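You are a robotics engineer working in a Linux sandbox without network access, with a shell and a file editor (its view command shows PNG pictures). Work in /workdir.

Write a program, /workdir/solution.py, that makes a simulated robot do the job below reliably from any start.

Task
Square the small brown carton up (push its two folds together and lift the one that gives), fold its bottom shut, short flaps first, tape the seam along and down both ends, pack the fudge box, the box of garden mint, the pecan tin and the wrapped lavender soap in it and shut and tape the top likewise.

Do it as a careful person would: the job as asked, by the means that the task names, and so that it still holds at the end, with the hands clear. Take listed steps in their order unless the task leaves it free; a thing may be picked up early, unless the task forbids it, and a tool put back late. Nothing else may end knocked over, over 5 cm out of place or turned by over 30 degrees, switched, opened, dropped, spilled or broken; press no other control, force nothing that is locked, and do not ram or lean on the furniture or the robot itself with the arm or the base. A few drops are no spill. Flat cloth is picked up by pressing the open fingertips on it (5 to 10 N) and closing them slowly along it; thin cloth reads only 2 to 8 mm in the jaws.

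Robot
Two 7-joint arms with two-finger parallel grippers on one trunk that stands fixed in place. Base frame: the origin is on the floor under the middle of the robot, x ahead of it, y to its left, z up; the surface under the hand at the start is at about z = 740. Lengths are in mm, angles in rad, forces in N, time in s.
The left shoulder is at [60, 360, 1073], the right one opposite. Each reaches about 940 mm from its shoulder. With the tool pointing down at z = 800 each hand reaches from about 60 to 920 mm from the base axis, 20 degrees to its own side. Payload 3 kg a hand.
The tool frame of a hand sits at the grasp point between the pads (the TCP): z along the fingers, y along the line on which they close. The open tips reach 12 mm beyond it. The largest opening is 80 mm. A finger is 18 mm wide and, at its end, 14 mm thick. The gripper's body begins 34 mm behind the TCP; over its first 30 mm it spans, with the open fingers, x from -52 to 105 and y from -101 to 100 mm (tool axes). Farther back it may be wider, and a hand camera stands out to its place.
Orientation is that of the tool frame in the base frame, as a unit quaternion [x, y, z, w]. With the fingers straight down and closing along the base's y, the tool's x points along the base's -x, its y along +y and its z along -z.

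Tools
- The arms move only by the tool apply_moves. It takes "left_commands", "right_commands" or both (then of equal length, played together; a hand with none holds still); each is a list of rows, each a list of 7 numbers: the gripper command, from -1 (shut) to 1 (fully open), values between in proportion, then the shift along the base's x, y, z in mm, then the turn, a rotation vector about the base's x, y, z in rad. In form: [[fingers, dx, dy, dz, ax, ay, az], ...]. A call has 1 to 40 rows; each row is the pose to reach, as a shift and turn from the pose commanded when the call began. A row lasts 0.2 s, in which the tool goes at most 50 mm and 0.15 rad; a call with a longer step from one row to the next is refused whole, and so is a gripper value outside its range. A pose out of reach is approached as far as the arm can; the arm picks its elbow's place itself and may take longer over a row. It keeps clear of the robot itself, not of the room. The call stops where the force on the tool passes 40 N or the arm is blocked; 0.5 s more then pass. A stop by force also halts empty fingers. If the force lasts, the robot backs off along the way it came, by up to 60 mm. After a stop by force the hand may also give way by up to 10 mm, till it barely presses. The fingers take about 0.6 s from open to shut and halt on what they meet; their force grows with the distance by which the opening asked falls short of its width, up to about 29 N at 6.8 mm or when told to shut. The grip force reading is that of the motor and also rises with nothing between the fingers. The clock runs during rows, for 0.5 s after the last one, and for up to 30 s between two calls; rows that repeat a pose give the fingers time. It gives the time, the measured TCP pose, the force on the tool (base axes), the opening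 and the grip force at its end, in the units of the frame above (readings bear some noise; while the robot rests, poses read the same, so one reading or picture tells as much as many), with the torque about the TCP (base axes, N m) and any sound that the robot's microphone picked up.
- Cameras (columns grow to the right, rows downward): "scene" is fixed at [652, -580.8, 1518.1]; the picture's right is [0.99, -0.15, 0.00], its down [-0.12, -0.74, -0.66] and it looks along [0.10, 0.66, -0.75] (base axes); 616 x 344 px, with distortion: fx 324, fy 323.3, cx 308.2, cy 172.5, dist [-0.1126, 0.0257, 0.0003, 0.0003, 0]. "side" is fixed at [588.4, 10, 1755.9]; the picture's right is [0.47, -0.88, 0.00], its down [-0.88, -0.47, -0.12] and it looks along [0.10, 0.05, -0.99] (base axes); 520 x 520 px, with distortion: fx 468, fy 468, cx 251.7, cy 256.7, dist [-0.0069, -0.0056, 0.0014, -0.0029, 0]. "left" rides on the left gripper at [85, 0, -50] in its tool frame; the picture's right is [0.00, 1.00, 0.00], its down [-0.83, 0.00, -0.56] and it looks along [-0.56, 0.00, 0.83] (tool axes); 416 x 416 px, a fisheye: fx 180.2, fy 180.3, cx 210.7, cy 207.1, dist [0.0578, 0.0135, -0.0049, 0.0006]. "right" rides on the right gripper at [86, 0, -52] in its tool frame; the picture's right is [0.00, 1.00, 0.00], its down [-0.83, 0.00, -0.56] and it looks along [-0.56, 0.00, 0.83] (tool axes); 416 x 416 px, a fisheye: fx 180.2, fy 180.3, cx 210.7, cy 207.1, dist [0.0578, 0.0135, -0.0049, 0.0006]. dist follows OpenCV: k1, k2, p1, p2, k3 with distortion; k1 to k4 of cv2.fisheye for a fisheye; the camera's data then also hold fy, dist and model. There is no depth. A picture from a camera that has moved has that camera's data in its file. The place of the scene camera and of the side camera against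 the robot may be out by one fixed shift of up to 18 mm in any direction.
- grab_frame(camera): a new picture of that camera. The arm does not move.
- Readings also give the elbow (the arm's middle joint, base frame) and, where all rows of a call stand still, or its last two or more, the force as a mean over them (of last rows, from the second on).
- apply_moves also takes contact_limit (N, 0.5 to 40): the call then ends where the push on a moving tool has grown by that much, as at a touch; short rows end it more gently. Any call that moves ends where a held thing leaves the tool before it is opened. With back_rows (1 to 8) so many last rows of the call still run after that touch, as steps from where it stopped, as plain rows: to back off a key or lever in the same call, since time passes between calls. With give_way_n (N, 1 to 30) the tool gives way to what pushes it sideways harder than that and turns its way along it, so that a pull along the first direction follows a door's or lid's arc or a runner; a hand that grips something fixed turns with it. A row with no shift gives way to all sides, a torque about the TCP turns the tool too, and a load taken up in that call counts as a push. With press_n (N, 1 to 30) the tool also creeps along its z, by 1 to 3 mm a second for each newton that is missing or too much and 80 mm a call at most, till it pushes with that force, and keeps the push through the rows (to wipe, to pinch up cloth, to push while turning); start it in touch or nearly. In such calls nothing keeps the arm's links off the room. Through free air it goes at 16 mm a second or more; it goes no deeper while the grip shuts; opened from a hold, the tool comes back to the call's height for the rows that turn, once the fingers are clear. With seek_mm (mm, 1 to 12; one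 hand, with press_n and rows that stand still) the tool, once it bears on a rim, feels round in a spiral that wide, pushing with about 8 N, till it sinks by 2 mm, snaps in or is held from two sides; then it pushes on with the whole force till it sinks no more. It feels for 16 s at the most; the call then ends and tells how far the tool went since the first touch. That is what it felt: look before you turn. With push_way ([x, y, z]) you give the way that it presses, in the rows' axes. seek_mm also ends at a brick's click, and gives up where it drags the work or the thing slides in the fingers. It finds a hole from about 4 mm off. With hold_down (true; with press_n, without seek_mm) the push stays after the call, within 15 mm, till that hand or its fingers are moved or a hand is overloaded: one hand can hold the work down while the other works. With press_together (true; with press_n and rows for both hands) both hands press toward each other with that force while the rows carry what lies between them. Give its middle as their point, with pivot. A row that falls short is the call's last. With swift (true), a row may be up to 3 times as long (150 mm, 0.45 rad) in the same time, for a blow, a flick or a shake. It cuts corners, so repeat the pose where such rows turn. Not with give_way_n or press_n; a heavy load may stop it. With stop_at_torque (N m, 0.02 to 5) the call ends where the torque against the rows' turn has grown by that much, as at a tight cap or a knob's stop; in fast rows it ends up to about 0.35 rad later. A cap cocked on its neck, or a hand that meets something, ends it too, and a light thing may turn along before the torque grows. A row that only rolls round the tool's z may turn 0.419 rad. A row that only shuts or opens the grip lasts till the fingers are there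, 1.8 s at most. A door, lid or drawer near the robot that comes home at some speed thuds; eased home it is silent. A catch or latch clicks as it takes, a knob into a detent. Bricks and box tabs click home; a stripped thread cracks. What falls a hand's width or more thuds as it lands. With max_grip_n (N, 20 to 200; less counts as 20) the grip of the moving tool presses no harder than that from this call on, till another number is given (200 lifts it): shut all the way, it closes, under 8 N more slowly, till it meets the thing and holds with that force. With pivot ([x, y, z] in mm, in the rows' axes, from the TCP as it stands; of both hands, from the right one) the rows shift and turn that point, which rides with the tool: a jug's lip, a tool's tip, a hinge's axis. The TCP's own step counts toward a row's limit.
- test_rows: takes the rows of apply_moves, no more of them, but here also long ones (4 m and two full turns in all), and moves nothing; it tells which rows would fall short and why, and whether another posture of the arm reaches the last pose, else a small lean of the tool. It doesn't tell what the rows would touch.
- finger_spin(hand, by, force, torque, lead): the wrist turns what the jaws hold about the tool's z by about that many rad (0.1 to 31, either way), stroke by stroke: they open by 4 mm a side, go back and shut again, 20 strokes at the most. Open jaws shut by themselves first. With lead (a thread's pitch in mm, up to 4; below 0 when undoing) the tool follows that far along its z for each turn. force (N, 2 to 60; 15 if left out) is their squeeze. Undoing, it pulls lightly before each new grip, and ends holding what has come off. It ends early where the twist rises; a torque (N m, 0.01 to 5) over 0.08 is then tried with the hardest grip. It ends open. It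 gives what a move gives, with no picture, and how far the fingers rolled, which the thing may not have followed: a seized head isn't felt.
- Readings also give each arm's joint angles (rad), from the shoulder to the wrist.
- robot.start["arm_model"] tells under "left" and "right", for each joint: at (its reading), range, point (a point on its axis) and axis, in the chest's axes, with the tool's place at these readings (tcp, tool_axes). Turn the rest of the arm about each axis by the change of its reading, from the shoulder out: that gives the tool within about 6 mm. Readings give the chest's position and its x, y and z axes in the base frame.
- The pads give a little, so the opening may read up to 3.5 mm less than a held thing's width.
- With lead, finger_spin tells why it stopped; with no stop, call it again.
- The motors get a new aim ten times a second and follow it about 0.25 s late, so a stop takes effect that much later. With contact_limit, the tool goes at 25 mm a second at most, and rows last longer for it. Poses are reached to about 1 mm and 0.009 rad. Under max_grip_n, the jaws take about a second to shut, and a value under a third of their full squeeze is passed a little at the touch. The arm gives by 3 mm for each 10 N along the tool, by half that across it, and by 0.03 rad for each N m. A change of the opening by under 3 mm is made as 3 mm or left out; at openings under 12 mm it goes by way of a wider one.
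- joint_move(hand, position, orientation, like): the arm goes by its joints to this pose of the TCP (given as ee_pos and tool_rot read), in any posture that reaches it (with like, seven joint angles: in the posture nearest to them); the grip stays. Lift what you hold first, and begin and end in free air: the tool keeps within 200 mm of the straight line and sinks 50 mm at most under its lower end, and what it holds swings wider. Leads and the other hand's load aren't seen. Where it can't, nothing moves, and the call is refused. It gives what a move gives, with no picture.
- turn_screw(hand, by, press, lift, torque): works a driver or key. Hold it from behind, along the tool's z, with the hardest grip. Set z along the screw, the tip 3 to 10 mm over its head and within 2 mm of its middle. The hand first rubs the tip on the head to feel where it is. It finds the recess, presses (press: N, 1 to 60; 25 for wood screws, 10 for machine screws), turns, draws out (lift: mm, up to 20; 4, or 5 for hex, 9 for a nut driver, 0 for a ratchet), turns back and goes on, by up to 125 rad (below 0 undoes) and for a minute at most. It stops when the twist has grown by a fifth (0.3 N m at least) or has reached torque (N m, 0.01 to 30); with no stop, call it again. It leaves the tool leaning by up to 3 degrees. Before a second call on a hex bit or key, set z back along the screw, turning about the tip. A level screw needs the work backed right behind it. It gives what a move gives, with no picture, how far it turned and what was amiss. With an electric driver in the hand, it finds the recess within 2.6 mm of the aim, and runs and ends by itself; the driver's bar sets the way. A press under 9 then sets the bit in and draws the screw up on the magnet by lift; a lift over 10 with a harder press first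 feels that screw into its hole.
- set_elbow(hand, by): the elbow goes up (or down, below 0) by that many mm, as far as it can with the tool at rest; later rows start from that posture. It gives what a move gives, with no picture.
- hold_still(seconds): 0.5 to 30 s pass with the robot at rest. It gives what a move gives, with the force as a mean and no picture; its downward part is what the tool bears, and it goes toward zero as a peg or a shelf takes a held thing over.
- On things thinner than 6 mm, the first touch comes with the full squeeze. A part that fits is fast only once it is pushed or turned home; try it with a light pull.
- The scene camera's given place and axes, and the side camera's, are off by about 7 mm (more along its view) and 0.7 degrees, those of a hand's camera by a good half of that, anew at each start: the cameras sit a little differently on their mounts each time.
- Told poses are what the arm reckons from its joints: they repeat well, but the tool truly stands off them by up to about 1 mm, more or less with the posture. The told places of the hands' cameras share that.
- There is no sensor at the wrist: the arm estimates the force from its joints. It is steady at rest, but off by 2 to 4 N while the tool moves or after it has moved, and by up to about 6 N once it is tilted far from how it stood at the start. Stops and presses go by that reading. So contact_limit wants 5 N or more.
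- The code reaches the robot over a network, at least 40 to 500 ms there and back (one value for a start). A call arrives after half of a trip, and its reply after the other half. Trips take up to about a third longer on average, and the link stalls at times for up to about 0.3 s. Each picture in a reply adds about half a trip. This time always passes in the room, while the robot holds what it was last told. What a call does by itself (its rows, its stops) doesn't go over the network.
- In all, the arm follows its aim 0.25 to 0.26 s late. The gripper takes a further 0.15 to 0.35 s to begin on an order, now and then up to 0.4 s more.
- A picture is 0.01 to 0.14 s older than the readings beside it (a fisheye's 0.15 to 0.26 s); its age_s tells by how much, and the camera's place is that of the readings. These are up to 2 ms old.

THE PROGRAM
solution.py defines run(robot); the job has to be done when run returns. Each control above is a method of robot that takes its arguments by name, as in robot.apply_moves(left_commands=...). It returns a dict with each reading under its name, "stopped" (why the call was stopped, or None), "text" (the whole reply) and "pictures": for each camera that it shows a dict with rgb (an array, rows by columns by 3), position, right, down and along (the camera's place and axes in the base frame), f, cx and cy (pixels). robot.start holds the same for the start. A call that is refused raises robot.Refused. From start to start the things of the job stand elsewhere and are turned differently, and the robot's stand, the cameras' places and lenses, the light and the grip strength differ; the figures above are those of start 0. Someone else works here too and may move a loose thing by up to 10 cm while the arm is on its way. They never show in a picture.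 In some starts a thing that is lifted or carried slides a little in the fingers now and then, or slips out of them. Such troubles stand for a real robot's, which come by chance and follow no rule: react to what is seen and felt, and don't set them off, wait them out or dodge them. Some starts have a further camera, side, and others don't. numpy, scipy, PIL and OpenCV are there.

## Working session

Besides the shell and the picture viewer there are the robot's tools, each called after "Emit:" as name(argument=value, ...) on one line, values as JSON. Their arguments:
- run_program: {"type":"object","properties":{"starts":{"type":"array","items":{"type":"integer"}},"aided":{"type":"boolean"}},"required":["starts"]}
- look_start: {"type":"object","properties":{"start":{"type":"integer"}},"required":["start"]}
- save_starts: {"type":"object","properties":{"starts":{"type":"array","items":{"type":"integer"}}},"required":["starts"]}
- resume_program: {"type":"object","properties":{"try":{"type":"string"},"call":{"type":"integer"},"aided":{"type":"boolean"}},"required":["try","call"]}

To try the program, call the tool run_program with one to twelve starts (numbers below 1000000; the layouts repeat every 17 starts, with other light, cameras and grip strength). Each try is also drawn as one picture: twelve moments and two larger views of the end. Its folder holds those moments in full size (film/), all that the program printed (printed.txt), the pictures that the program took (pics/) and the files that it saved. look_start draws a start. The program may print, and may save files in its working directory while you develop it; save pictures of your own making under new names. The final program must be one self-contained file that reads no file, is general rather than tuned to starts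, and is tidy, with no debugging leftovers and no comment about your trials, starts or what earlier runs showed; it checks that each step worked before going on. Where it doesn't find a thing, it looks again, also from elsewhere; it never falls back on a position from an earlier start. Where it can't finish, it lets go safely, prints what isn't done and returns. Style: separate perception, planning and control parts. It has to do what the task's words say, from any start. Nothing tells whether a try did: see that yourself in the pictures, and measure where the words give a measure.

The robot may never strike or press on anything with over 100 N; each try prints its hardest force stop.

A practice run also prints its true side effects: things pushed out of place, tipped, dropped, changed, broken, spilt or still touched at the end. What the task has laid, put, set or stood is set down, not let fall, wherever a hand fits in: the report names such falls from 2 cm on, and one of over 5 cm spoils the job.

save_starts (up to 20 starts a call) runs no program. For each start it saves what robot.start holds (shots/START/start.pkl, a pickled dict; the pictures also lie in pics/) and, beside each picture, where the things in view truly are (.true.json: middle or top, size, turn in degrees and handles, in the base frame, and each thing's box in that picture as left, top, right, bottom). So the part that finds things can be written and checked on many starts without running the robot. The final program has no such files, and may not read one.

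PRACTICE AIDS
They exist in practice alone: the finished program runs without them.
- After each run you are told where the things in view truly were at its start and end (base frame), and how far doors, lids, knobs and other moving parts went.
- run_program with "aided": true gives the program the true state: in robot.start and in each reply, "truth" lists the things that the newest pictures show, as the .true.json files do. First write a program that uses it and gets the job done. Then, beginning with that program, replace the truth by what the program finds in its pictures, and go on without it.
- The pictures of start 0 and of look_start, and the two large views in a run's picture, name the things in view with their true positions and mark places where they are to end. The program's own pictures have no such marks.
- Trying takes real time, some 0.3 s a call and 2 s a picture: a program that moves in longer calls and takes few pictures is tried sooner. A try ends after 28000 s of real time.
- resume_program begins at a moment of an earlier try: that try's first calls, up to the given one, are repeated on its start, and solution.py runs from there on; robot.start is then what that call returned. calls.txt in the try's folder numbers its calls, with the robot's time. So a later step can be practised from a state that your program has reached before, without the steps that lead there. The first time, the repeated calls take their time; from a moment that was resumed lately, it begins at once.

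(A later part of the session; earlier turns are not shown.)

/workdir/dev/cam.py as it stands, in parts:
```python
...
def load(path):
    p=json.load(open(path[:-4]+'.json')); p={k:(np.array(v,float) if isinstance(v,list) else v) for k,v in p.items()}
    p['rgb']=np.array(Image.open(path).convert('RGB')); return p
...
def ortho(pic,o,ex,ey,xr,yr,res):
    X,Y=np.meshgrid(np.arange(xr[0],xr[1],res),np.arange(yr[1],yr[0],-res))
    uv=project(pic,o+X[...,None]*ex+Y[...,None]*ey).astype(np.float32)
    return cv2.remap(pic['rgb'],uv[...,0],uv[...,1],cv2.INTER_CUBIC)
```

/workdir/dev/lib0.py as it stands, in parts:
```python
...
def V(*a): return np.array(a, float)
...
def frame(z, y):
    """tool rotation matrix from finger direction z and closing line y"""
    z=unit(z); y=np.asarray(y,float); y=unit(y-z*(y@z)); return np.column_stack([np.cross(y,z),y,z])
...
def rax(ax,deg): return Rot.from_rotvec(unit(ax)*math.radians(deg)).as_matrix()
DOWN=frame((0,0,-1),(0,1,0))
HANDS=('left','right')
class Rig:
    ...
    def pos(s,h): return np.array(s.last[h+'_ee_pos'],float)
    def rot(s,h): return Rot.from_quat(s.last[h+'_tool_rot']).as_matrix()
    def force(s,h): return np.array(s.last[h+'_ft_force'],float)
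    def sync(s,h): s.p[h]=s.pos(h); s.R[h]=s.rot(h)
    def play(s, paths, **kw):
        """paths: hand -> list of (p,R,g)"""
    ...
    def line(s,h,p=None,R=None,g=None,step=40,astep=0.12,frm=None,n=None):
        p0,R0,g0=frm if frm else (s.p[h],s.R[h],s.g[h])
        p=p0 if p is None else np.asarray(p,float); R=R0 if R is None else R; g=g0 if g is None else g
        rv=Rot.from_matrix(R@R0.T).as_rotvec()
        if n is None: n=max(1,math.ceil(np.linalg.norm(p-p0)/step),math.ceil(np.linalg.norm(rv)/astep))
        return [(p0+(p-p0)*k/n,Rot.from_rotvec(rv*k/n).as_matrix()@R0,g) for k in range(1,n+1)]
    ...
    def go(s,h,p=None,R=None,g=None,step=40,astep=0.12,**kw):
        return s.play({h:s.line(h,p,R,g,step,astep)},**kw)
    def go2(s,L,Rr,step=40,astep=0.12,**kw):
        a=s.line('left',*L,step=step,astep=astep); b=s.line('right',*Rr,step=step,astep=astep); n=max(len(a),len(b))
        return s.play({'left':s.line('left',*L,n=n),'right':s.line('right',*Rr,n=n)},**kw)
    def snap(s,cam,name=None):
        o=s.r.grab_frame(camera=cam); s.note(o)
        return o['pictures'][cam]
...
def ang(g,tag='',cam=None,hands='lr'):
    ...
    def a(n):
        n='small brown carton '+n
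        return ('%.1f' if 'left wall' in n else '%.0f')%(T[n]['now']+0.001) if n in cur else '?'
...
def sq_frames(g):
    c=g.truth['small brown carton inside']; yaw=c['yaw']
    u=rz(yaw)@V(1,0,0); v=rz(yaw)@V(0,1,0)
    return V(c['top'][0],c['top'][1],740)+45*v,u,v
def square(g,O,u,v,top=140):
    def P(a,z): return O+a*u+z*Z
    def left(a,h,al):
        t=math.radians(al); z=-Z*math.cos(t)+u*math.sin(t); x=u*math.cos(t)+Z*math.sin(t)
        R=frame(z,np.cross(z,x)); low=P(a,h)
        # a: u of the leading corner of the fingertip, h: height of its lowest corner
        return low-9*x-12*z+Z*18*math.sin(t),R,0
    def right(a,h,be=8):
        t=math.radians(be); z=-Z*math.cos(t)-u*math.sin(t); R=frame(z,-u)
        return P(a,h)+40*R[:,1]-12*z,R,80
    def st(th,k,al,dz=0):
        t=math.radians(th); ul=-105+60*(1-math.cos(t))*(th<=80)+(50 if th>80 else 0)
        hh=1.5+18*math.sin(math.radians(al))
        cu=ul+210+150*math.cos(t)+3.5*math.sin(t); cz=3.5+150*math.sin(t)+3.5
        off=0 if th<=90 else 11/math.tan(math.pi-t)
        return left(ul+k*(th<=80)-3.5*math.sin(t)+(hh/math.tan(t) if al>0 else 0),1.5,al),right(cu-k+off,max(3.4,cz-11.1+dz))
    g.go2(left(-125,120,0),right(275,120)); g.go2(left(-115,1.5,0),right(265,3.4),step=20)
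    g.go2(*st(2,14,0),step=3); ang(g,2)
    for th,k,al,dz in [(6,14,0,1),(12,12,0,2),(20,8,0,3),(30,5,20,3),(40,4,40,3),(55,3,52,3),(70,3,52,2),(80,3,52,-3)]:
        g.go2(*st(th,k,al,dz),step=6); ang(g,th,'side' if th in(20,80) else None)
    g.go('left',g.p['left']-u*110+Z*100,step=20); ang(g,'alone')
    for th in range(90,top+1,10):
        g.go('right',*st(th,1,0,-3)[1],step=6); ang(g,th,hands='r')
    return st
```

Emit:
run_program(starts=[8], aided=true)

```text
start 8: the program ran to its end; ended at 189 s after 198 calls; force stops 1, the hardest at 40 N; side effects: none; picture: runs/017_start8/film.png
truly, at the start (base frame, mm): small brown carton middle [624.0, -102.0, 742.0], turned -88.0 degrees; fudge box middle [643.0, 136.0, 760.0], turned 53.0 degrees; small brown carton inside top [579.0, -103.0, 818.0], turned -88.0 degrees; box of garden mint middle [564.0, 197.0, 764.0], turned 53.0 degrees; pecan tin middle [702.0, 213.0, 763.0], turned 53.0 degrees; wrapped lavender soap middle [626.0, 271.0, 757.0], turned 53.0 degrees; small brown carton front bottom flap middle [535.0, -104.0, 742.0], turned to 0.0 degrees (shut 90.0, open 0.0); small brown carton left bottom flap middle [538.0, -74.0, 748.0], turned to 0.0 degrees (shut 90.0, open 0.0); small brown carton back bottom flap middle [539.0, -254.0, 751.0], turned to 0.0 degrees (shut 90.0, open 0.0); wooden gift tray middle [631.0, 202.0, 745.0], turned 53.0 degrees; small brown carton left wall middle [623.0, -71.0, 748.0], turned to 2.0 degrees (shut 90.0, open 0.0); small brown carton back wall middle [628.0, -251.0, 751.0], turned to 178.0 degrees (shut 90.0, open 0.0); small brown carton right bottom flap middle [543.0, -284.0, 744.0], turned to -0.0 degrees (shut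 90.0, open 0.0); small brown carton right wall middle [628.0, -282.0, 744.0], turned to 2.0 degrees (shut 90.0, open 0.0); small brown carton left top flap middle [708.0, -69.0, 748.0], turned to 0.0 degrees (shut 90.0, open 0.0); small brown carton front top flap middle [712.0, -99.0, 742.0], turned to 0.0 degrees (shut 90.0, open 0.0)
truly, at the end (base frame, mm): small brown carton middle [624.0, -101.0, 742.0], turned -88.0 degrees; fudge box middle [643.0, 136.0, 760.0], turned 53.0 degrees; small brown carton inside top [580.0, -103.0, 818.0], turned -88.0 degrees; box of garden mint middle [564.0, 197.0, 764.0], turned 53.0 degrees; pecan tin middle [702.0, 213.0, 763.0], turned 53.0 degrees; wrapped lavender soap middle [626.0, 271.0, 757.0], turned 53.0 degrees; small brown carton left wall middle [623.0, -71.0, 748.0], turned to 2.0 degrees (shut 90.0, open 0.0); blue tape gun middle [665.0, -482.0, 769.0], turned -3.0 degrees; small brown carton back wall middle [628.0, -251.0, 751.0], turned to 178.0 degrees (shut 90.0, open 0.0); small brown carton left bottom flap middle [538.0, -74.0, 748.0], turned to 0.0 degrees (shut 90.0, open 0.0); small brown carton left top flap middle [708.0, -69.0, 748.0], turned to 0.0 degrees (shut 90.0, open 0.0); small brown carton back top flap middle [717.0, -249.0, 751.0], turned to 0.0 degrees (shut 90.0, open 0.0); small brown carton front bottom flap middle [535.0, -104.0, 742.0], turned to 0.2 degrees (shut 90.0, open 0.0); small brown carton back bottom flap middle [540.0, -254.0, 751.0], turned to 0.0 degrees (shut 90.0, open 0.0); small brown carton front top flap middle [713.0, -99.0, 742.0], turned to 0.1 degrees (shut 90.0, open 0.0); wooden gift tray middle [631.0, 202.0, 745.0], turned 53.0 degrees
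truly, parts that move: small brown carton front bottom flap turns from 90 (shut) to 0 (open) degrees: 0 at the start, 0 to 0.2 on the way, 0.2 at the end; small brown carton left bottom flap turns from 90 (shut) to 0 (open) degrees: 0 at the start, 0 to 0 on the way, 0 at the end; small brown carton back bottom flap turns from 90 (shut) to 0 (open) degrees: 0 at the start, 0 to 0 on the way, 0 at the end; small brown carton left wall turns from 90 (shut) to 0 (open) degrees: 2 at the start, 2 to 3.9 on the way, 2 at the end; small brown carton back wall turns from 90 (shut) to 0 (open) degrees: 178 at the start, 176.1 to 178 on the way, 178 at the end; small brown carton right bottom flap turns from 90 (shut) to 0 (open) degrees: -0 at the start, -0 to -0 on the way, -0 at the end; small brown carton right wall turns from 90 (shut) to 0 (open) degrees: 2 at the start, 2 to 3.9 on the way, 2 at the end; small brown carton left top flap turns from 90 (shut) to 0 (open) degrees: 0 at the start, 0 to 0 on the way, 0 at the end
(0, 1.5, 0, 1.5) 9:2.0 13:2.0 16:2.0 20:3.7 rest 2.0 [0. 0.]
(8, 3.5, 0, 1.5) 8:2.0 12:2.0 16:2.0 19:2.0 23:2.0 27:2.0 31:2.0 rest 2.0 [-2.  0.]
(8, 3.5, -4, 1.5) 8:2.0 11:2.0 14:2.0 19:3.9 rest 2.0 [-2.  1.]
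(8, 3.5, 3, 2) 6:2.0 10:2.0 13:2.0 21:2.0 23:2.1 29:2.3 30:2.5 rest 2.0 [-1.  0.]
(3, 2, 0, 1.5) 9:2.0 12:2.0 16:2.0 19:2.0 23:3.4 rest 2.0 [-1.  0.]
(-4, 1.5, 0, 1.5) 9:2.0 12:2.0 16:2.0 19:2.0 24:3.5 rest 2.0 [-1.  0.]
(0, 1.5, -4, 1.5) 8:2.0 13:2.0 16:2.0 19:3.9 rest 2.0 [0. 0.]
(0, 1.5, 3, 2) 6:2.0 11:2.0 14:2.0 20:2.1 24:2.2 28:3.2 rest 2.0 [-1.  0.]
   STOP stopped in row 1 (right hand): the force on the tool passed its limit at 40 N (the readings are from
   SHORT left [ 4.2 15.8 -0.9]
(12, 5, 0, 1.5) 8:2.0 11:2.0 15:2.0 19:2.0 23:2.0 25:2.0 30:3.3 rest 2.0 [1.  0.2]
(0, 3, 0, 3) 9:2.0 12:2.0 14:2.0 20:3.9 rest 2.0 [0. 0.]
(0, 1.5, 0, 1.5) 7:2.0 14:2.0 16:2.0 19:3.9 rest 2.0 [1. 0.]
```

```bash
cd /workdir; python - <<'E'
s=open('dev/lib0.py').read()
s=s[:s.index('def square(g,O,u,v,top=140)')]
s+='''def tipR(i,al):
    """shut hand leaning back by al degrees from the way i that it pushes, camera up and ahead"""
    t=math.radians(al); z=-Z*math.cos(t)+i*math.sin(t); x=i*math.cos(t)+Z*math.sin(t)
    return frame(z,np.cross(z,x))
def tip(p,i,al):
    R=tipR(i,al); return p-9*R[:,0]-12*R[:,2],R,0
def sq_stage(O,u,th,shift):
    t=math.radians(th); A=O+u*(-105+shift)+Z*3.5
    e=u*math.cos(t)+Z*math.sin(t); n=-u*math.sin(t)+Z*math.cos(t)
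    C=A+210*u+150*e
    return A,C,e,n
def pass1(g,O,u,v):
    g.go2(tip(O-125*u+120*Z,u,0),tip(O+275*u+120*Z,-u,-4)); g.go2(tip(O-115*u+1.5*Z,u,0),tip(O+265*u+1.5*Z,-u,-4),step=20)
    def st(th,k,al):
        t=math.radians(th); A,C,e,n=sq_stage(O,u,th,120*(1-math.cos(t)))
        hh=1.5+18*math.sin(math.radians(al))
        L=A+u*(k-3.5*math.sin(t)+(hh/math.tan(t) if al>0 else 0))+Z*(hh-3.5)
        Rr=C+u*(3.5*math.sin(t)-k)-Z*min(7.2+th*0.2,C[2]-741.5)
        return tip(L,u,al),tip(Rr,-u,-4)
    g.go2(*st(2,14,0),step=3); ang(g,2)
    for th,k,al in [(6,14,0),(12,12,0),(20,8,0),(30,5,20),(40,3,40),(55,2,52),(70,2,52),(82,2,52)]:
        g.go2(*st(th,k,al),step=6); ang(g,th)
    return st
'''
open('dev/lib0.py','w').write(s)
E
cat > dev/e5.py <<'E'
def run(robot):
    g=Rig(robot); O,u,v=sq_frames(g); g.go('left',V(600,100,900))
    g.go('right',O+60*u+40*Z,tipR(-u,-4),0); g.snap('side')
    g.go('right',O+60*u+20*Z,step=3); f0=g.force('right')
    g.go('right',O+60*u+17*Z,step=3); 
    for d in (66,72,66,60):
        g.go('right',O+d*u+16*Z,step=2); print('drag',g.force('right'),(sq_frames(g)[0]-O)[:2])
    g.go('right',O+60*u+120*Z); O,u,v=sq_frames(g)
    st=pass1(g,O,u,v); g.snap('scene')
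    sh=120*(1-math.cos(math.radians(82)))
    path=[tip(sq_stage(O,u,th,sh)[1]+u*5-Z*14,-u,-4) for th in range(80,14,-3)]
    g.play({'right':path}); ang(g,'rest','side')
E
cat dev/lib0.py dev/e5.py > solution.py
```

```text
(no output)
```

Emit:
run_program(starts=[8], aided=true)

```text
start 8: the program ran to its end; ended at 38 s after 24 calls; force stops 0; side effects: cp carton left is still touched; cp gun is still touched; picture: runs/018_start8/film.png
truly, at the start (base frame, mm): small brown carton middle [624.0, -102.0, 742.0], turned -88.0 degrees; fudge box middle [643.0, 136.0, 760.0], turned 53.0 degrees; small brown carton inside top [579.0, -103.0, 818.0], turned -88.0 degrees; box of garden mint middle [564.0, 197.0, 764.0], turned 53.0 degrees; pecan tin middle [702.0, 213.0, 763.0], turned 53.0 degrees; wrapped lavender soap middle [626.0, 271.0, 757.0], turned 53.0 degrees; small brown carton front bottom flap middle [535.0, -104.0, 742.0], turned to 0.0 degrees (shut 90.0, open 0.0); small brown carton left bottom flap middle [538.0, -74.0, 748.0], turned to 0.0 degrees (shut 90.0, open 0.0); small brown carton back bottom flap middle [539.0, -254.0, 751.0], turned to 0.0 degrees (shut 90.0, open 0.0); wooden gift tray middle [631.0, 202.0, 745.0], turned 53.0 degrees; small brown carton left wall middle [623.0, -71.0, 748.0], turned to 2.0 degrees (shut 90.0, open 0.0); small brown carton back wall middle [628.0, -251.0, 751.0], turned to 178.0 degrees (shut 90.0, open 0.0); small brown carton right bottom flap middle [543.0, -284.0, 744.0], turned to -0.0 degrees (shut 90.0, open 0.0); small brown carton right wall middle [628.0, -282.0, 744.0], turned to 2.0 degrees (shut 90.0, open 0.0); small brown carton left top flap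 middle [708.0, -69.0, 748.0], turned to 0.0 degrees (shut 90.0, open 0.0); small brown carton front top flap middle [712.0, -99.0, 742.0], turned to 0.0 degrees (shut 90.0, open 0.0)
truly, at the end (base frame, mm): small brown carton middle [628.0, -206.0, 748.0], turned -88.0 degrees; fudge box middle [643.0, 136.0, 760.0], turned 53.0 degrees; small brown carton inside top [584.0, -212.0, 824.0], turned -88.0 degrees; box of garden mint middle [564.0, 197.0, 764.0], turned 53.0 degrees; pecan tin middle [702.0, 213.0, 763.0], turned 53.0 degrees; wrapped lavender soap middle [626.0, 271.0, 757.0], turned 53.0 degrees; blue tape gun middle [672.0, -490.0, 769.0], turned -3.0 degrees; small brown carton left wall middle [627.0, -168.0, 791.0], turned to 29.9 degrees (shut 90.0, open 0.0); small brown carton left top flap middle [712.0, -165.0, 791.0], turned to 0.0 degrees (shut 90.0, open 0.0); small brown carton left bottom flap middle [542.0, -171.0, 791.0], turned to 0.0 degrees (shut 90.0, open 0.0); small brown carton back wall middle [633.0, -340.0, 819.0], turned to 150.1 degrees (shut 90.0, open 0.0); small brown carton right bottom flap middle [549.0, -382.0, 776.0], turned to -0.0 degrees (shut 90.0, open 0.0); small brown carton front top flap middle [717.0, -203.0, 748.0], turned to 0.0 degrees (shut 90.0, open 0.0); small brown carton front bottom flap middle [539.0, -209.0, 748.0], turned to 0.0 degrees (shut 90.0, open 0.0); small brown carton back top flap middle [721.0, -337.0, 819.0], turned to 0.0 degrees (shut 90.0, open 0.0); small brown carton back bottom flap middle [544.0, -343.0, 819.0], turned to 0.0 degrees (shut 90.0, open 0.0)
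truly, parts that move: small brown carton front bottom flap turns from 90 (shut) to 0 (open) degrees: 0 at the start, 0 to 0 on the way, 0 at the end; small brown carton left bottom flap turns from 90 (shut) to 0 (open) degrees: 0 at the start, 0 to 0 on the way, 0 at the end; small brown carton back bottom flap turns from 90 (shut) to 0 (open) degrees: 0 at the start, 0 to 0 on the way, 0 at the end; small brown carton left wall turns from 90 (shut) to 0 (open) degrees: 2 at the start, 2 to 86.8 on the way, 29.9 at the end; small brown carton back wall turns from 90 (shut) to 0 (open) degrees: 178 at the start, 93.2 to 178 on the way, 150.1 at the end; small brown carton right bottom flap turns from 90 (shut) to 0 (open) degrees: -0 at the start, -0 to -0 on the way, -0 at the end; small brown carton right wall turns from 90 (shut) to 0 (open) degrees: 2 at the start, 2 to 86.8 on the way, 29.9 at the end; small brown carton left top flap turns from 90 (shut) to 0 (open) degrees: 0 at the start, 0 to 0 on the way, 0 at the end
drag [-4.4  5.1 16.4] [ 1. -1.]
drag [-0.9  5.5 15.2] [ 3. -7.]
drag [-0.8 -5.5 17.2] [ 3. -7.]
drag [-0.7 -8.  17.4] [ 3. -3.]
[2] W 2.2,2,178 B 0,0,0,? T 0,0,?,0 in [583, -104, 818] -89 t0  |l [625,10,753] F[-4,30,6] w0 |r [635,-366,755] F[1,-29,0] w0
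[6] W 5.7,6,174 B 0,0,0,? T 0,0,?,0 in [583, -104, 818] -89 t0  |l [625,10,753] F[-4,30,5] w0 |r [635,-366,764] F[1,-29,0] w0
[12] W 11.5,12,169 B 0,0,0,? T 0,0,?,0 in [584, -106, 818] -89 t0  |l [626,9,753] F[-2,27,4] w0 |r [635,-365,778] F[1,-22,0] w0
[20] W 19.1,19,161 B 0,0,0,? T 0,0,?,0 in [583, -110, 818] -89 t0  |l [625,5,753] F[-1,20,4] w0 |r [636,-365,798] F[1,-15,1] w0
[30] W 30.4,30,150 B 0,0,?,0 T 0,0,?,0 in [584, -126, 821] -89 t1  |l [625,-6,754] F[-1,22,-1] w0 |r [636,-369,822] F[2,-20,8] w0
[40] W 41.0,41,139 B 0,0,?,0 T 0,0,?,0 in [584, -139, 823] -89 t2  |l [627,-16,756] F[0,18,0] w0 |r [637,-367,842] F[-1,-20,10] w0
[55] W 56.2,56,124 B 0,0,?,0 T 0,0,0,0 in [584, -159, 824] -88 t3  |l [626,-35,755] F[1,8,-2] w0 |r [637,-360,867] F[2,-8,4] w0
[70] W 76.2,76,104 B 0,0,0,? T 0,0,0,0 in [583, -192, 825] -88 t3  |l [624,-66,756] F[-1,-1,0] w0 |r [635,-348,876] F[-1,-1,-2] w0
[82] W 86.8,87,93 B 0,0,0,? T 0,0,0,0 in [584, -213, 825] -88 t3  |l [625,-87,756] F[0,0,-1] w0 |r [635,-342,881] F[0,-2,0] w0
[rest] W 29.9,30,150 B 0,0,0,? T 0,0,0,? in [584, -212, 824] -88 t3  |l [624,-87,756] F[0,-2,0] w0 |r [645,-468,805] F[-1,1,34] w0
```

```bash
cd /workdir; python - <<'E'
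s=open('dev/lib0.py').read()
s=s[:s.index('def pass1(g,O,u,v)')]
s+='''def sq_left(O,u,th,k):
    t=math.radians(th); A,C,e,n=sq_stage(O,u,th,150*(1-math.cos(t))); al=float(np.clip(th-18,0,52))
    hh=1.5+18*math.sin(math.radians(al))
    return tip(A+u*(k-3.5*math.sin(t)+(max(0,hh-5)/math.tan(t)))+Z*(hh-3.5),u,al)
def sq_right(O,u,th,k):
    t=math.radians(th); A,C,e,n=sq_stage(O,u,th,150*(1-math.cos(t)))
    return tip(C+u*(3.5*math.sin(t)-k)-Z*7.2,-u,-4)
def claw(u,top,be=15,w=70):
    """open hand over a corner: the outer pad at the corner's u, the inner fingertip at its height"""
    t=math.radians(be); z=-Z*math.cos(t)-u*math.sin(t); R=frame(z,-u)
    return top-u*w/math.cos(t)-w/2*R[:,1]-12*z,R,w
def pass1(g,O,u,v):
    g.go2(tip(O-125*u+120*Z,u,0),tip(O+275*u+120*Z,-u,-4)); g.go2(tip(O-115*u+1.5*Z,u,0),tip(O+265*u+1.5*Z,-u,-4),step=20)
    g.go2(sq_left(O,u,2,14),sq_right(O,u,2,14),step=3); ang(g,2)
    K=lambda th: np.interp(th,[6,12,20,30,40,55],[14,11,6,3,2,1])
    for ths in (range(4,21,2),range(23,81,3)):
        g.play({'left':[sq_left(O,u,th,K(th)) for th in ths],'right':[sq_right(O,u,th,K(th)) for th in ths]}); ang(g,ths[-1])
    ths=range(76,19,-4)
    g.play({'left':[sq_left(O,u,th,-3) for th in ths],'right':[sq_right(O,u,th,-3) for th in ths]}); ang(g,'rest')
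def pass2(g,O,u,v,top=140):
    def corner(th,shift=None):
        t=math.radians(th); A,C,e,n=sq_stage(O,u,th,150*(1-math.cos(t)) if shift is None else shift)
        return C+3.5*Z+u*3.5*math.sin(t)
    g.go('right',g.p['right']+u*8+Z*40); g.go('right',*claw(u,corner(25)+u*10+Z*30)); g.go('right',*claw(u,corner(25)+u*10+Z*3),step=15)
    K=lambda th: np.interp(th,[20,40,55],[4,2,1])
    ths=range(25,89,3)
    g.play({'left':[sq_left(O,u,th,K(th)) for th in ths],'right':[claw(u,corner(th)-u*(K(th)+4*th/90)+Z*1) for th in ths]}); ang(g,ths[-1])
    g.play({'right':[(g.p['right'],g.R['right'],70)]*5},press_n=15,push_way=[0,0,-1],hold_down=True); ang(g,'press'); 
    g.go('left',g.p['left']-u*60+Z*150,step=20); ang(g,'alone')
    sh=150*(1-math.cos(math.radians(88)))
    dz=g.pos('right')[2]-claw(u,corner(88))[0][2]; print('dz',dz); g.sync('right')
    def at(th,up): return claw(u,corner(th,sh)+u*(-4+(18/math.tan(math.radians(180-th)) if th>90 else 0))+Z*up)
    for th in range(100,top+1,10):
        g.go('right',*at(th,dz-3*(th<120)),step=6); ang(g,th,hands='r')
    for th in (125,110,95,85):
        p,R,w=at(th,dz+6); g.go('right',p+u*5,step=6); ang(g,th,hands='r')
    g.go('right',g.p['right']+Z*60+u*10); ang(g,'free',hands='')
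'''
open('dev/lib0.py','w').write(s)
E
cat > dev/e5.py <<'E'
def run(robot):
    g=Rig(robot); O,u,v=sq_frames(g); g.go('left',V(600,100,900)); g.go('right',V(600,-400,900)); g.snap('side')
    pass1(g,O,u,v); pass2(g,O,u,v); g.snap('scene'); robot.hold_still(seconds=10); ang(g,'10s','side',hands='')
E
cat dev/lib0.py dev/e5.py > solution.py
```

```text
(no output)
```

Emit:
run_program(starts=[8], aided=true)

```text
start 8: the program ran to its end; ended at 64 s after 28 calls; force stops 1, the hardest at 43 N; side effects: none; picture: runs/019_start8/film.png
truly, at the start (base frame, mm): small brown carton middle [624.0, -102.0, 742.0], turned -88.0 degrees; fudge box middle [643.0, 136.0, 760.0], turned 53.0 degrees; small brown carton inside top [579.0, -103.0, 818.0], turned -88.0 degrees; box of garden mint middle [564.0, 197.0, 764.0], turned 53.0 degrees; pecan tin middle [702.0, 213.0, 763.0], turned 53.0 degrees; wrapped lavender soap middle [626.0, 271.0, 757.0], turned 53.0 degrees; small brown carton front bottom flap middle [535.0, -104.0, 742.0], turned to 0.0 degrees (shut 90.0, open 0.0); small brown carton left bottom flap middle [538.0, -74.0, 748.0], turned to 0.0 degrees (shut 90.0, open 0.0); small brown carton back bottom flap middle [539.0, -254.0, 751.0], turned to 0.0 degrees (shut 90.0, open 0.0); wooden gift tray middle [631.0, 202.0, 745.0], turned 53.0 degrees; small brown carton left wall middle [623.0, -71.0, 748.0], turned to 2.0 degrees (shut 90.0, open 0.0); small brown carton back wall middle [628.0, -251.0, 751.0], turned to 178.0 degrees (shut 90.0, open 0.0); small brown carton right bottom flap middle [543.0, -284.0, 744.0], turned to -0.0 degrees (shut 90.0, open 0.0); small brown carton right wall middle [628.0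, -282.0, 744.0], turned to 2.0 degrees (shut 90.0, open 0.0); small brown carton left top flap middle [708.0, -69.0, 748.0], turned to 0.0 degrees (shut 90.0, open 0.0); small brown carton front top flap middle [712.0, -99.0, 742.0], turned to 0.0 degrees (shut 90.0, open 0.0)
truly, at the end (base frame, mm): small brown carton middle [632.0, -239.0, 742.0], turned -88.0 degrees; fudge box middle [643.0, 136.0, 760.0], turned 53.0 degrees; small brown carton inside top [587.0, -241.0, 818.0], turned -88.0 degrees; box of garden mint middle [564.0, 197.0, 764.0], turned 53.0 degrees; pecan tin middle [702.0, 213.0, 763.0], turned 53.0 degrees; wrapped lavender soap middle [626.0, 271.0, 757.0], turned 53.0 degrees; small brown carton back wall middle [632.0, -252.0, 895.0], turned to 94.8 degrees (shut 90.0, open 0.0); small brown carton left wall middle [629.0, -139.0, 819.0], turned to 85.2 degrees (shut 90.0, open 0.0); small brown carton left bottom flap middle [544.0, -141.0, 819.0], turned to 0.0 degrees (shut 90.0, open 0.0); small brown carton back bottom flap middle [543.0, -254.0, 895.0], turned to 0.0 degrees (shut 90.0, open 0.0); small brown carton right wall middle [635.0, -352.0, 818.0], turned to 85.2 degrees (shut 90.0, open 0.0); small brown carton left top flap middle [713.0, -136.0, 819.0], turned to 0.0 degrees (shut 90.0, open 0.0); small brown carton back top flap middle [721.0, -249.0, 895.0], turned to 0.0 degrees (shut 90.0, open 0.0); small brown carton right bottom flap middle [550.0, -355.0, 818.0], turned to -0.0 degrees (shut 90.0, open 0.0); small brown carton right top flap middle [720.0, -350.0, 818.0], turned to -0.0 degrees (shut 90.0, open 0.0); blue tape gun middle [665.0, -482.0, 769.0], turned -3.0 degrees
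truly, parts that move: small brown carton front bottom flap turns from 90 (shut) to 0 (open) degrees: 0 at the start, 0 to 0 on the way, 0 at the end; small brown carton left bottom flap turns from 90 (shut) to 0 (open) degrees: 0 at the start, 0 to 0 on the way, 0 at the end; small brown carton back bottom flap turns from 90 (shut) to 0 (open) degrees: 0 at the start, 0 to 0 on the way, 0 at the end; small brown carton left wall turns from 90 (shut) to 0 (open) degrees: 2 at the start, 2 to 135 on the way, 85.2 at the end; small brown carton back wall turns from 90 (shut) to 0 (open) degrees: 178 at the start, 45 to 178 on the way, 94.8 at the end; small brown carton right bottom flap turns from 90 (shut) to 0 (open) degrees: -0 at the start, -0 to -0 on the way, -0 at the end; small brown carton right wall turns from 90 (shut) to 0 (open) degrees: 2 at the start, 2 to 135 on the way, 85.2 at the end; small brown carton left top flap turns from 90 (shut) to 0 (open) degrees: 0 at the start, 0 to 0 on the way, 0 at the end
[2] W 2.0,2,178 B 0,0,0,? T 0,0,?,0 in [581, -102, 818] -89 t0  |l [623,12,754] F[-4,29,8] w0 |r [632,-365,754] F[1,-29,-1] w0
[20] W 20.9,21,159 B 0,0,0,0 T 0,0,?,? in [581, -112, 818] -88 t0  |l [621,4,753] F[0,11,0] w0 |r [633,-364,801] F[-1,-10,-1] w0
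[80] W 83.4,83,97 B 0,0,0,0 T 0,0,?,0 in [584, -230, 825] -88 t3  |l [624,-104,756] F[0,1,-2] w0 |r [634,-367,897] F[0,-2,-1] w0
[rest] W 23.8,24,156 B 0,0,?,0 T 0,0,?,0 in [580, -118, 818] -88 t0  |l [621,9,754] F[-1,2,1] w0 |r [633,-369,800] F[0,-1,0] w0
[88] W 90.8,91,89 B 0,0,0,0 T 0,0,?,0 in [586, -246, 825] -88 t4  |l [626,-120,756] F[0,6,-3] w0 |r [633,-323,902] F[1,-9,5] w73
[press] W 90.5,91,90 B 0,0,0,0 T 0,0,?,0 in [587, -246, 825] -88 t3  |l [627,-120,755] F[0,7,-4] w0 |r [633,-323,902] F[-3,-9,14] w73
[alone] W 86.9,87,93 B 0,0,0,0 T 0,0,?,0 in [586, -236, 818] -88 t0  |l [622,-64,906] F[0,-3,-1] w0 |r [633,-320,898] F[-1,-3,15] w70
dz -1.4410673897448305
[100] W 98.7,99,81 B 0,0,0,0 T 0,0,?,0 in [586, -236, 818] -88 t0  |r [632,-291,896] F[-3,0,22] w73
[110] W 109.9,110,70 B 0,0,0,0 T 0,0,?,0 in [586, -237, 818] -88 t0  |r [631,-266,889] F[1,4,20] w74
[120] W 125.4,125,55 B 0,0,0,0 T 0,0,?,0 in [585, -248, 818] -88 t0  |r [629,-248,872] F[0,2,4] w71
[130] W 135.0,135,45 B 0,0,0,0 T 0,0,?,0 in [585, -248, 818] -88 t0  |r [628,-232,856] F[0,-2,2] w70
[140] W 135.0,135,45 B 0,0,0,0 T 0,0,?,0 in [588, -241, 818] -88 t0  |r [631,-225,855] F[-4,-12,36] w70
   STOP stopped in row 1 (right hand): the force on the tool passed its limit at 43 N (the readings are from
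[125] W 135.0,135,45 B 0,0,?,0 T 0,0,0,0 in [588, -241, 818] -88 t0  |r [632,-226,856] F[-1,-1,4] w71
[110] W 107.7,108,72 B 0,0,0,0 T 0,0,?,0 in [587, -241, 818] -88 t0  |r [630,-275,894] F[0,0,-1] w70
[95] W 93.4,93,87 B 0,0,0,0 T 0,0,?,0 in [587, -241, 818] -88 t0  |r [631,-308,902] F[1,-1,0] w70
[85] W 85.3,85,95 B 0,0,0,0 T 0,0,?,0 in [587, -241, 818] -88 t0  |r [632,-333,902] F[0,-1,0] w70
[free] W 85.2,85,95 B 0,0,?,0 T 0,0,?,0 in [587, -241, 818] -88 t0 
[10s] W 85.2,85,95 B 0,0,?,0 T 0,0,?,0 in [587, -241, 818] -88 t0
```

```bash
cd /workdir; cat > dev/lay.py <<'E'
import json,glob,sys,numpy as np,cv2
sys.path.insert(0,'dev'); from cam import *
ims=[]
for s in range(17):
    T={}
    for f in glob.glob(f'shots/{s}/pics/*.true.json'):
        for t in json.load(open(f))['things']: T[t['name']]=t
    def f(n):
        t=T.get(n); return '(%4d,%4d)%4d'%(*t['centre'][:2],t['yaw']) if t else '-'*15
    print(s,'carton',f('small brown carton'),'tray',f('wooden gift tray'),'gun',f('blue tape gun'),'leaf',f('carton leaflet'),len(glob.glob(f'shots/{s}/pics/*side.png')))
    c=glob.glob(f'shots/{s}/pics/*side.png') or glob.glob(f'shots/{s}/pics/*scene.png')
    im=ortho(load(c[0]),np.array([0,0,740.]),np.array([0,-1.,0]),np.array([1.,0,0]),(-520,720),(380,1120),4).copy()
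    for x in (500,600,700,800,900): cv2.line(im,(0,(1120-x)//4),(8,(1120-x)//4),(255,255,0),1)
    cv2.line(im,(130,175),(130,185),(255,255,0),1); cv2.putText(im,str(s),(2,12),0,0.45,(0,255,255),1); ims.append(im)
ims+= [ims[0]*0]*3
Image.fromarray(np.vstack([np.hstack(ims[i:i+5]) for i in range(0,20,5)])).save('v/a.png')
E
python dev/lay.py
```

```text
0 carton --------------- tray ( 693, 263) 180 gun ( 783,-437)  -3 leaf --------------- 1
1 carton ( 771,-168) -99 tray ( 783, 137) -87 gun --------------- leaf --------------- 1
2 carton ( 640, -72) -86 tray ( 592, 190)  70 gun --------------- leaf --------------- 1
3 carton ( 635, -11) -65 tray ( 667, 263) -78 gun --------------- leaf --------------- 1
4 carton ( 592, -70) -62 tray ( 682, 192) -81 gun --------------- leaf --------------- 1
5 carton ( 612,  -3) -59 tray ( 645, 310) 138 gun --------------- leaf --------------- 1
6 carton ( 620, -41)-105 tray ( 590, 254) -97 gun ( 651,-460)  19 leaf --------------- 1
7 carton ( 591, -99) -65 tray ( 665, 207) -68 gun --------------- leaf --------------- 1
8 carton ( 624,-102) -88 tray ( 631, 202)  53 gun --------------- leaf --------------- 1
9 carton ( 686, -49)-103 tray ( 656, 255) 157 gun --------------- leaf --------------- 1
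10 carton ( 616,-111) -98 tray ( 625, 195) 115 gun ( 684,-480)  -1 leaf --------------- 1
11 carton ( 706,-170) -70 tray ( 686, 154)  79 gun --------------- leaf --------------- 1
12 carton ( 733,-117) -74 tray ( 749, 153)-117 gun --------------- leaf --------------- 1
13 carton --------------- tray ( 625, 161) -10 gun --------------- leaf --------------- 1
14 carton ( 649, -68) -99 tray ( 575, 180)   6 gun --------------- leaf --------------- 1
15 carton ( 586, -53) -67 tray ( 638, 242)  23 gun ( 688,-417)  -1 leaf --------------- 1
16 carton ( 607, -87)  -6 tray ( 629, 202)  46 gun --------------- leaf --------------- 1
```

View /workdir/v/a.png

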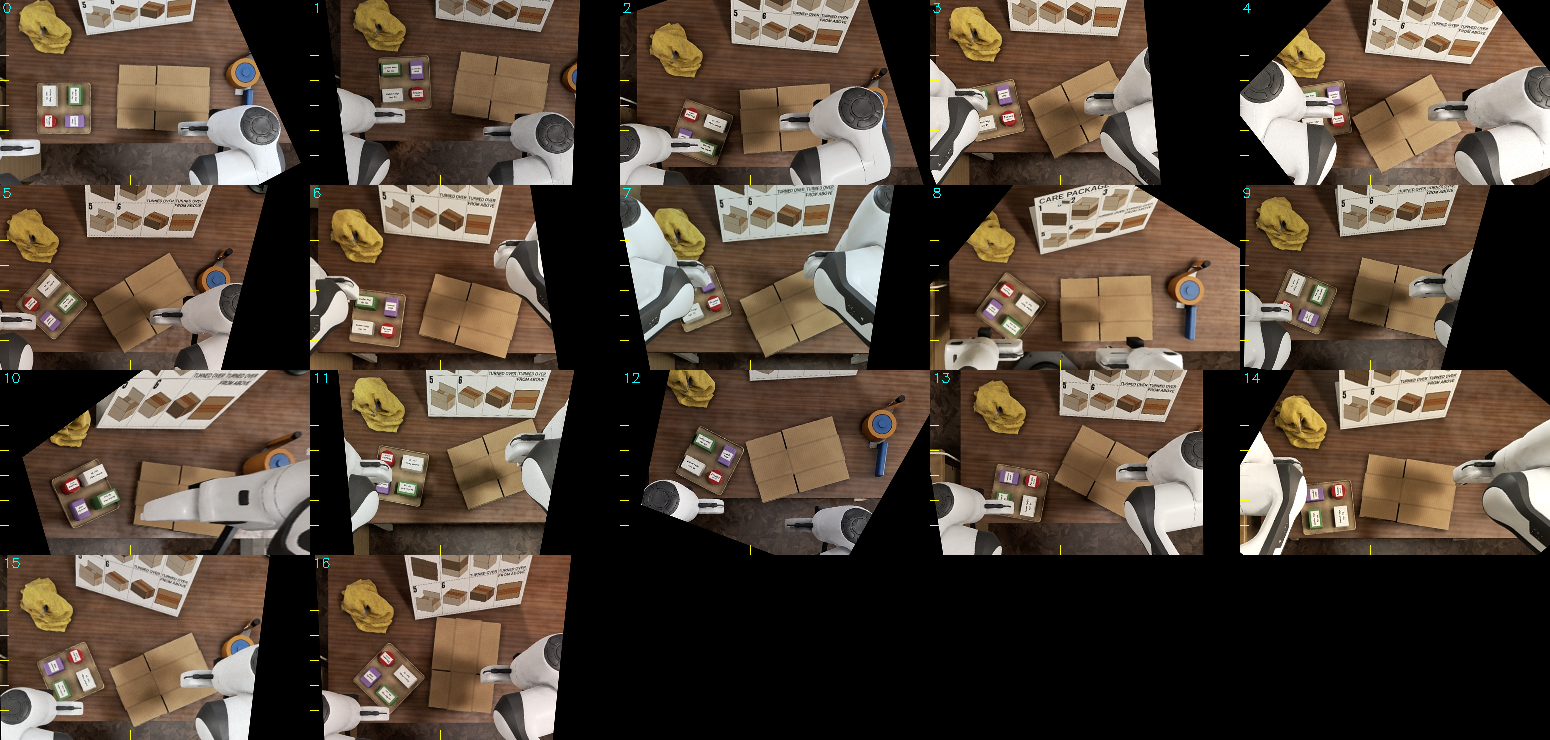

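```bash
cd /workdir; tail -6 runs/019_start8/calls.txt | cut -c1-150; cat >> dev/lib0.py <<'E'
def side_hand(point,a,d,tilt=30,w=50):
    """open hand whose fingertips bear on a wall at point, pushing along a, the wrist raised toward d"""
    t=math.radians(tilt); z=a*math.cos(t)-d*math.sin(t); x=a*math.sin(t)+d*math.cos(t)
    R=frame(z,np.cross(z,x)); return point-9*x-12*z,R,w
def roll_box(g,c,a,half,off,deg,c_end,lift,sq=4):
    """squeeze the box at centre c between the hands along a (left to right) and roll it by deg about a"""
    d=rax(a,-deg/2)@Z
    def hands(c,Q,gap): return [side_hand(c+Q@(off+s*a*(half+gap)),-s*Q@a,Q@d) for s in (-1,1)]
    I=np.eye(3)
    g.go2(*hands(c+Z*90,I,30)); g.go2(*hands(c,I,20)); g.go2(*hands(c,I,-sq),step=5); ang(g,'hold')
    way=[(c+Z*lift*k/3,I) for k in (1,2,3)]+[(c+Z*lift+(c_end+Z*25-c-Z*lift)*k/16,rax(a,deg*k/16)) for k in range(1,17)]
    P=[hands(cc,Q,-sq) for cc,Q in way]; g.play({'left':[p[0] for p in P],'right':[p[1] for p in P]}); ang(g,'rolled')
    Q=rax(a,deg); g.go2(*hands(c_end+Z*1,Q,-sq),step=5); ang(g,'down'); g.go2(*hands(c_end+Z*1,Q,20),step=5); g.go2(*hands(c_end+Z*140,Q,60))
def park(g,y=0):
    g.go2((V(480,330,1100),DOWN,80),(V(480,-420,1100),DOWN,80))
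def parts(g,end='bottom'):
    for n in ('left','right','front','back'):
        t=g.truth.get('small brown carton %s %s flap'%(n,end)); print('  ',n,t['pivot'],t['axis'],t['now'])
E
cat > dev/e7.py <<'E'
def run(robot):
    g=Rig(robot); g.snap('side'); O,u,v=sq_frames(g)
    c=O+Z*78.5+u*6
    roll_box(g,c,u,108.5,Z*25,-90,V(640,-150,740+126.5),85)
    park(g); ang(g,'stood','side'); g.snap('scene'); parts(g); parts(g,'top')
E
cat dev/lib0.py dev/e7.py > solution.py
```

```text
23 50.5 s apply_moves
24 52.1 s apply_moves
25 53.1 s apply_moves
26 53.2 s grab_frame
27 63.9 s hold_still
28 64.0 s grab_frame
```

Emit:
resume_program(try="019_start8", call=25, aided=true)

```text
start 8: the program crashed; ended at 74 s after 11 calls; force stops 1, the hardest at 43 N; side effects: none; picture: runs/020_start8/film.png
truly, at the start (base frame, mm): small brown carton middle [624.0, -102.0, 742.0], turned -88.0 degrees; fudge box middle [643.0, 136.0, 760.0], turned 53.0 degrees; small brown carton inside top [579.0, -103.0, 818.0], turned -88.0 degrees; box of garden mint middle [564.0, 197.0, 764.0], turned 53.0 degrees; pecan tin middle [702.0, 213.0, 763.0], turned 53.0 degrees; wrapped lavender soap middle [626.0, 271.0, 757.0], turned 53.0 degrees; small brown carton front bottom flap middle [535.0, -104.0, 742.0], turned to 0.0 degrees (shut 90.0, open 0.0); small brown carton left bottom flap middle [538.0, -74.0, 748.0], turned to 0.0 degrees (shut 90.0, open 0.0); small brown carton back bottom flap middle [539.0, -254.0, 751.0], turned to 0.0 degrees (shut 90.0, open 0.0); wooden gift tray middle [631.0, 202.0, 745.0], turned 53.0 degrees; small brown carton left wall middle [623.0, -71.0, 748.0], turned to 2.0 degrees (shut 90.0, open 0.0); small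 brown carton back wall middle [628.0, -251.0, 751.0], turned to 178.0 degrees (shut 90.0, open 0.0); small brown carton right bottom flap middle [543.0, -284.0, 744.0], turned to -0.0 degrees (shut 90.0, open 0.0); small brown carton right wall middle [628.0, -282.0, 744.0], turned to 2.0 degrees (shut 90.0, open 0.0); small brown carton left top flap middle [708.0, -69.0, 748.0], turned to 0.0 degrees (shut 90.0, open 0.0); small brown carton front top flap middle [712.0, -99.0, 742.0], turned to 0.0 degrees (shut 90.0, open 0.0)
truly, at the end (base frame, mm): small brown carton middle [548.0, -159.0, 742.0], turned -86.0 degrees; fudge box middle [643.0, 136.0, 760.0], turned 53.0 degrees; small brown carton inside top [504.0, -163.0, 818.0], turned -86.0 degrees; box of garden mint middle [564.0, 197.0, 764.0], turned 53.0 degrees; pecan tin middle [702.0, 213.0, 763.0], turned 53.0 degrees; wrapped lavender soap middle [626.0, 271.0, 757.0], turned 53.0 degrees; lid middle [650.0, 560.0, 1010.0], turned 90.0 degrees; small brown carton right bottom flap middle [472.0, -278.0, 818.0], turned to -0.0 degrees (shut 90.0, open 0.0); small brown carton back bottom flap middle [461.0, -178.0, 895.0], turned to 0.1 degrees (shut 90.0, open 0.0); small brown carton right wall middle [557.0, -272.0, 818.0], turned to 85.3 degrees (shut 90.0, open 0.0); small brown carton back wall middle [549.0, -172.0, 895.0], turned to 94.7 degrees (shut 90.0, open 0.0); water bottle middle [650.0, 560.0, 906.0], turned 90.0 degrees; small brown carton right top flap middle [642.0, -264.0, 818.0], turned to 1.5 degrees (shut 90.0, open 0.0); small brown carton back top flap middle [638.0, -165.0, 895.0], turned to 0.0 degrees (shut 90.0, open 0.0); blue tape gun middle [665.0, -482.0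, 769.0], turned -3.0 degrees; pill dish middle [370.0, 580.0, 810.0], turned 0.0 degrees
truly, parts that move: small brown carton front bottom flap turns from 90 (shut) to 0 (open) degrees: 0 at the start, 0 to 0 on the way, 0 at the end; small brown carton left bottom flap turns from 90 (shut) to 0 (open) degrees: 0 at the start, 0 to 0 on the way, 0 at the end; small brown carton back bottom flap turns from 90 (shut) to 0 (open) degrees: 0 at the start, 0 to 0.1 on the way, 0.1 at the end; small brown carton left wall turns from 90 (shut) to 0 (open) degrees: 2 at the start, 2 to 135 on the way, 85.3 at the end; small brown carton back wall turns from 90 (shut) to 0 (open) degrees: 178 at the start, 45 to 178 on the way, 94.7 at the end; small brown carton right bottom flap turns from 90 (shut) to 0 (open) degrees: -0 at the start, -0 to -0 on the way, -0 at the end; small brown carton right wall turns from 90 (shut) to 0 (open) degrees: 2 at the start, 2 to 135 on the way, 85.3 at the end; small brown carton left top flap turns from 90 (shut) to 0 (open) degrees: 0 at the start, 0 to 5 on the way, 1.4 at the end
[hold] W 87.5,88,93 B 0,0,?,0 T 0,0,?,0 in [588, -245, 819] -86 t0  |l [630,-122,842] F[-1,6,-1] w50 |r [638,-369,843] F[1,-10,1] w50
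[rolled] W 91.6,92,88 B 0,0,?,0 T 1,2,1,0 in [515, -165, 818] -85 t0  |l [659,-30,890] F[-1,-4,0] w50 |r [668,-269,890] F[3,-2,3] w50
[down] W 91.2,91,89 B 0,0,?,? T 5,4,1,0 in [507, -163, 819] -86 t0  |l [659,-30,866] F[-2,-1,1] w50 |r [669,-269,866] F[3,-6,3] w50
[stood] W ?,85,95 B ?,0,?,0 T ?,2,?,0 in [504, -163, 818] -86 t0  |l [480,330,1100] F[0,1,0] w80 |r [481,-420,1100] F[0,0,0] w80
   left [494.0, -63.0, 819.0] [0.01, -0.08, 1.0] 0.0
   right [510.0, -276.0, 818.0] [-0.01, 0.08, -1.0] -0.0
Traceback (most recent call last):
  File "solution.py", line 191, in run
    park(g); ang(g,'stood','side'); g.snap('scene'); parts(g); parts(g,'top')
                                                     ~~~~~^^^
  File "solution.py", line 186, in parts
    t=g.truth.get('small brown carton %s %s flap'%(n,end)); print('  ',n,t['pivot'],t['axis'],t['now'])
                                                                         ~^^^^^^^^^
TypeError: 'NoneType' object is not subscriptable
```

View /workdir/runs/020_start8/film.png

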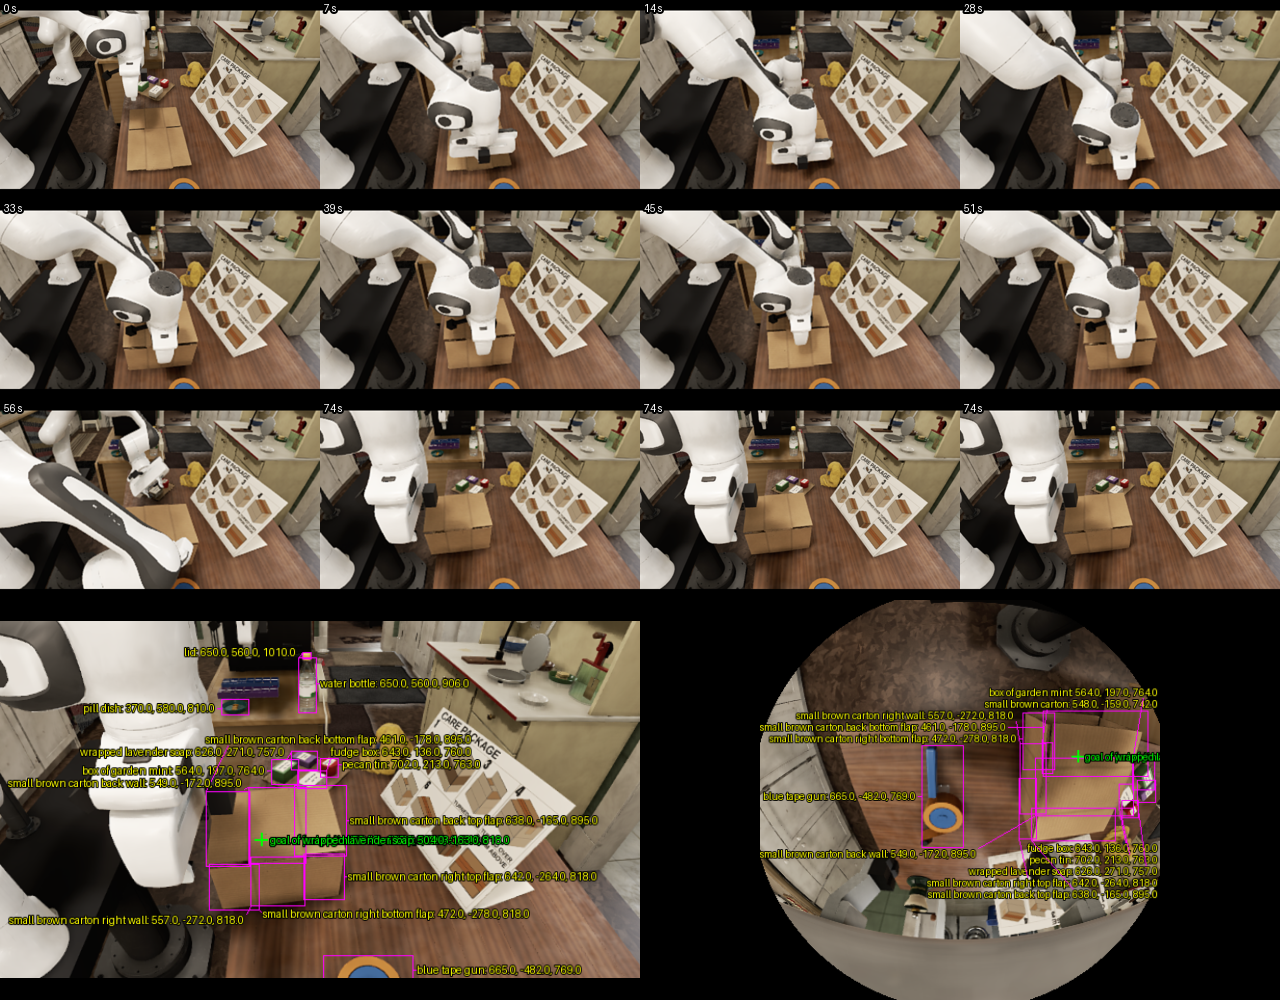

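```bash
cd /workdir; python - <<'E'
s=open('dev/lib0.py').read()
s=s.replace("""g.play({'left':[p[0] for p in P],'right':[p[1] for p in P]}); ang(g,'rolled')""","""
    for i in range(0,len(P),4 if DBG else 99):
        Q=P[i:i+(4 if DBG else 99)]; g.play({'left':[p[0] for p in Q],'right':[p[1] for p in Q]}); ang(g,'roll %d'%i)
        if DBG: print('   err',*[(g.pos(h)-g.p[h],np.degrees(Rot.from_matrix(g.rot(h)@g.R[h].T).as_rotvec())) for h in HANDS])""").replace("P=[hands(cc,Q,-sq) for cc,Q in way]; \n","P=[hands(cc,Q,-sq) for cc,Q in way]\n")
s=s.replace("HANDS=('left','right')","HANDS=('left','right'); DBG=0")
s=s.replace("print('  ',n,t['pivot'],t['axis'],t['now'])","t and print('  ',n,t['pivot'],t['axis'],t['now'])")
open('dev/lib0.py','w').write(s)
E
cat > dev/e7.py <<'E'
DBG=1
def run(robot):
    g=Rig(robot); g.snap('side'); O,u,v=sq_frames(g)
    c=O+Z*78.5+u*6
    roll_box(g,c,u,108.5,Z*25,-90,V(640,-150,740+126.5),85,sq=7)
    park(g); ang(g,'stood','side'); g.snap('scene'); parts(g)
E
cat dev/lib0.py dev/e7.py > solution.py
```

```text
(no output)
```

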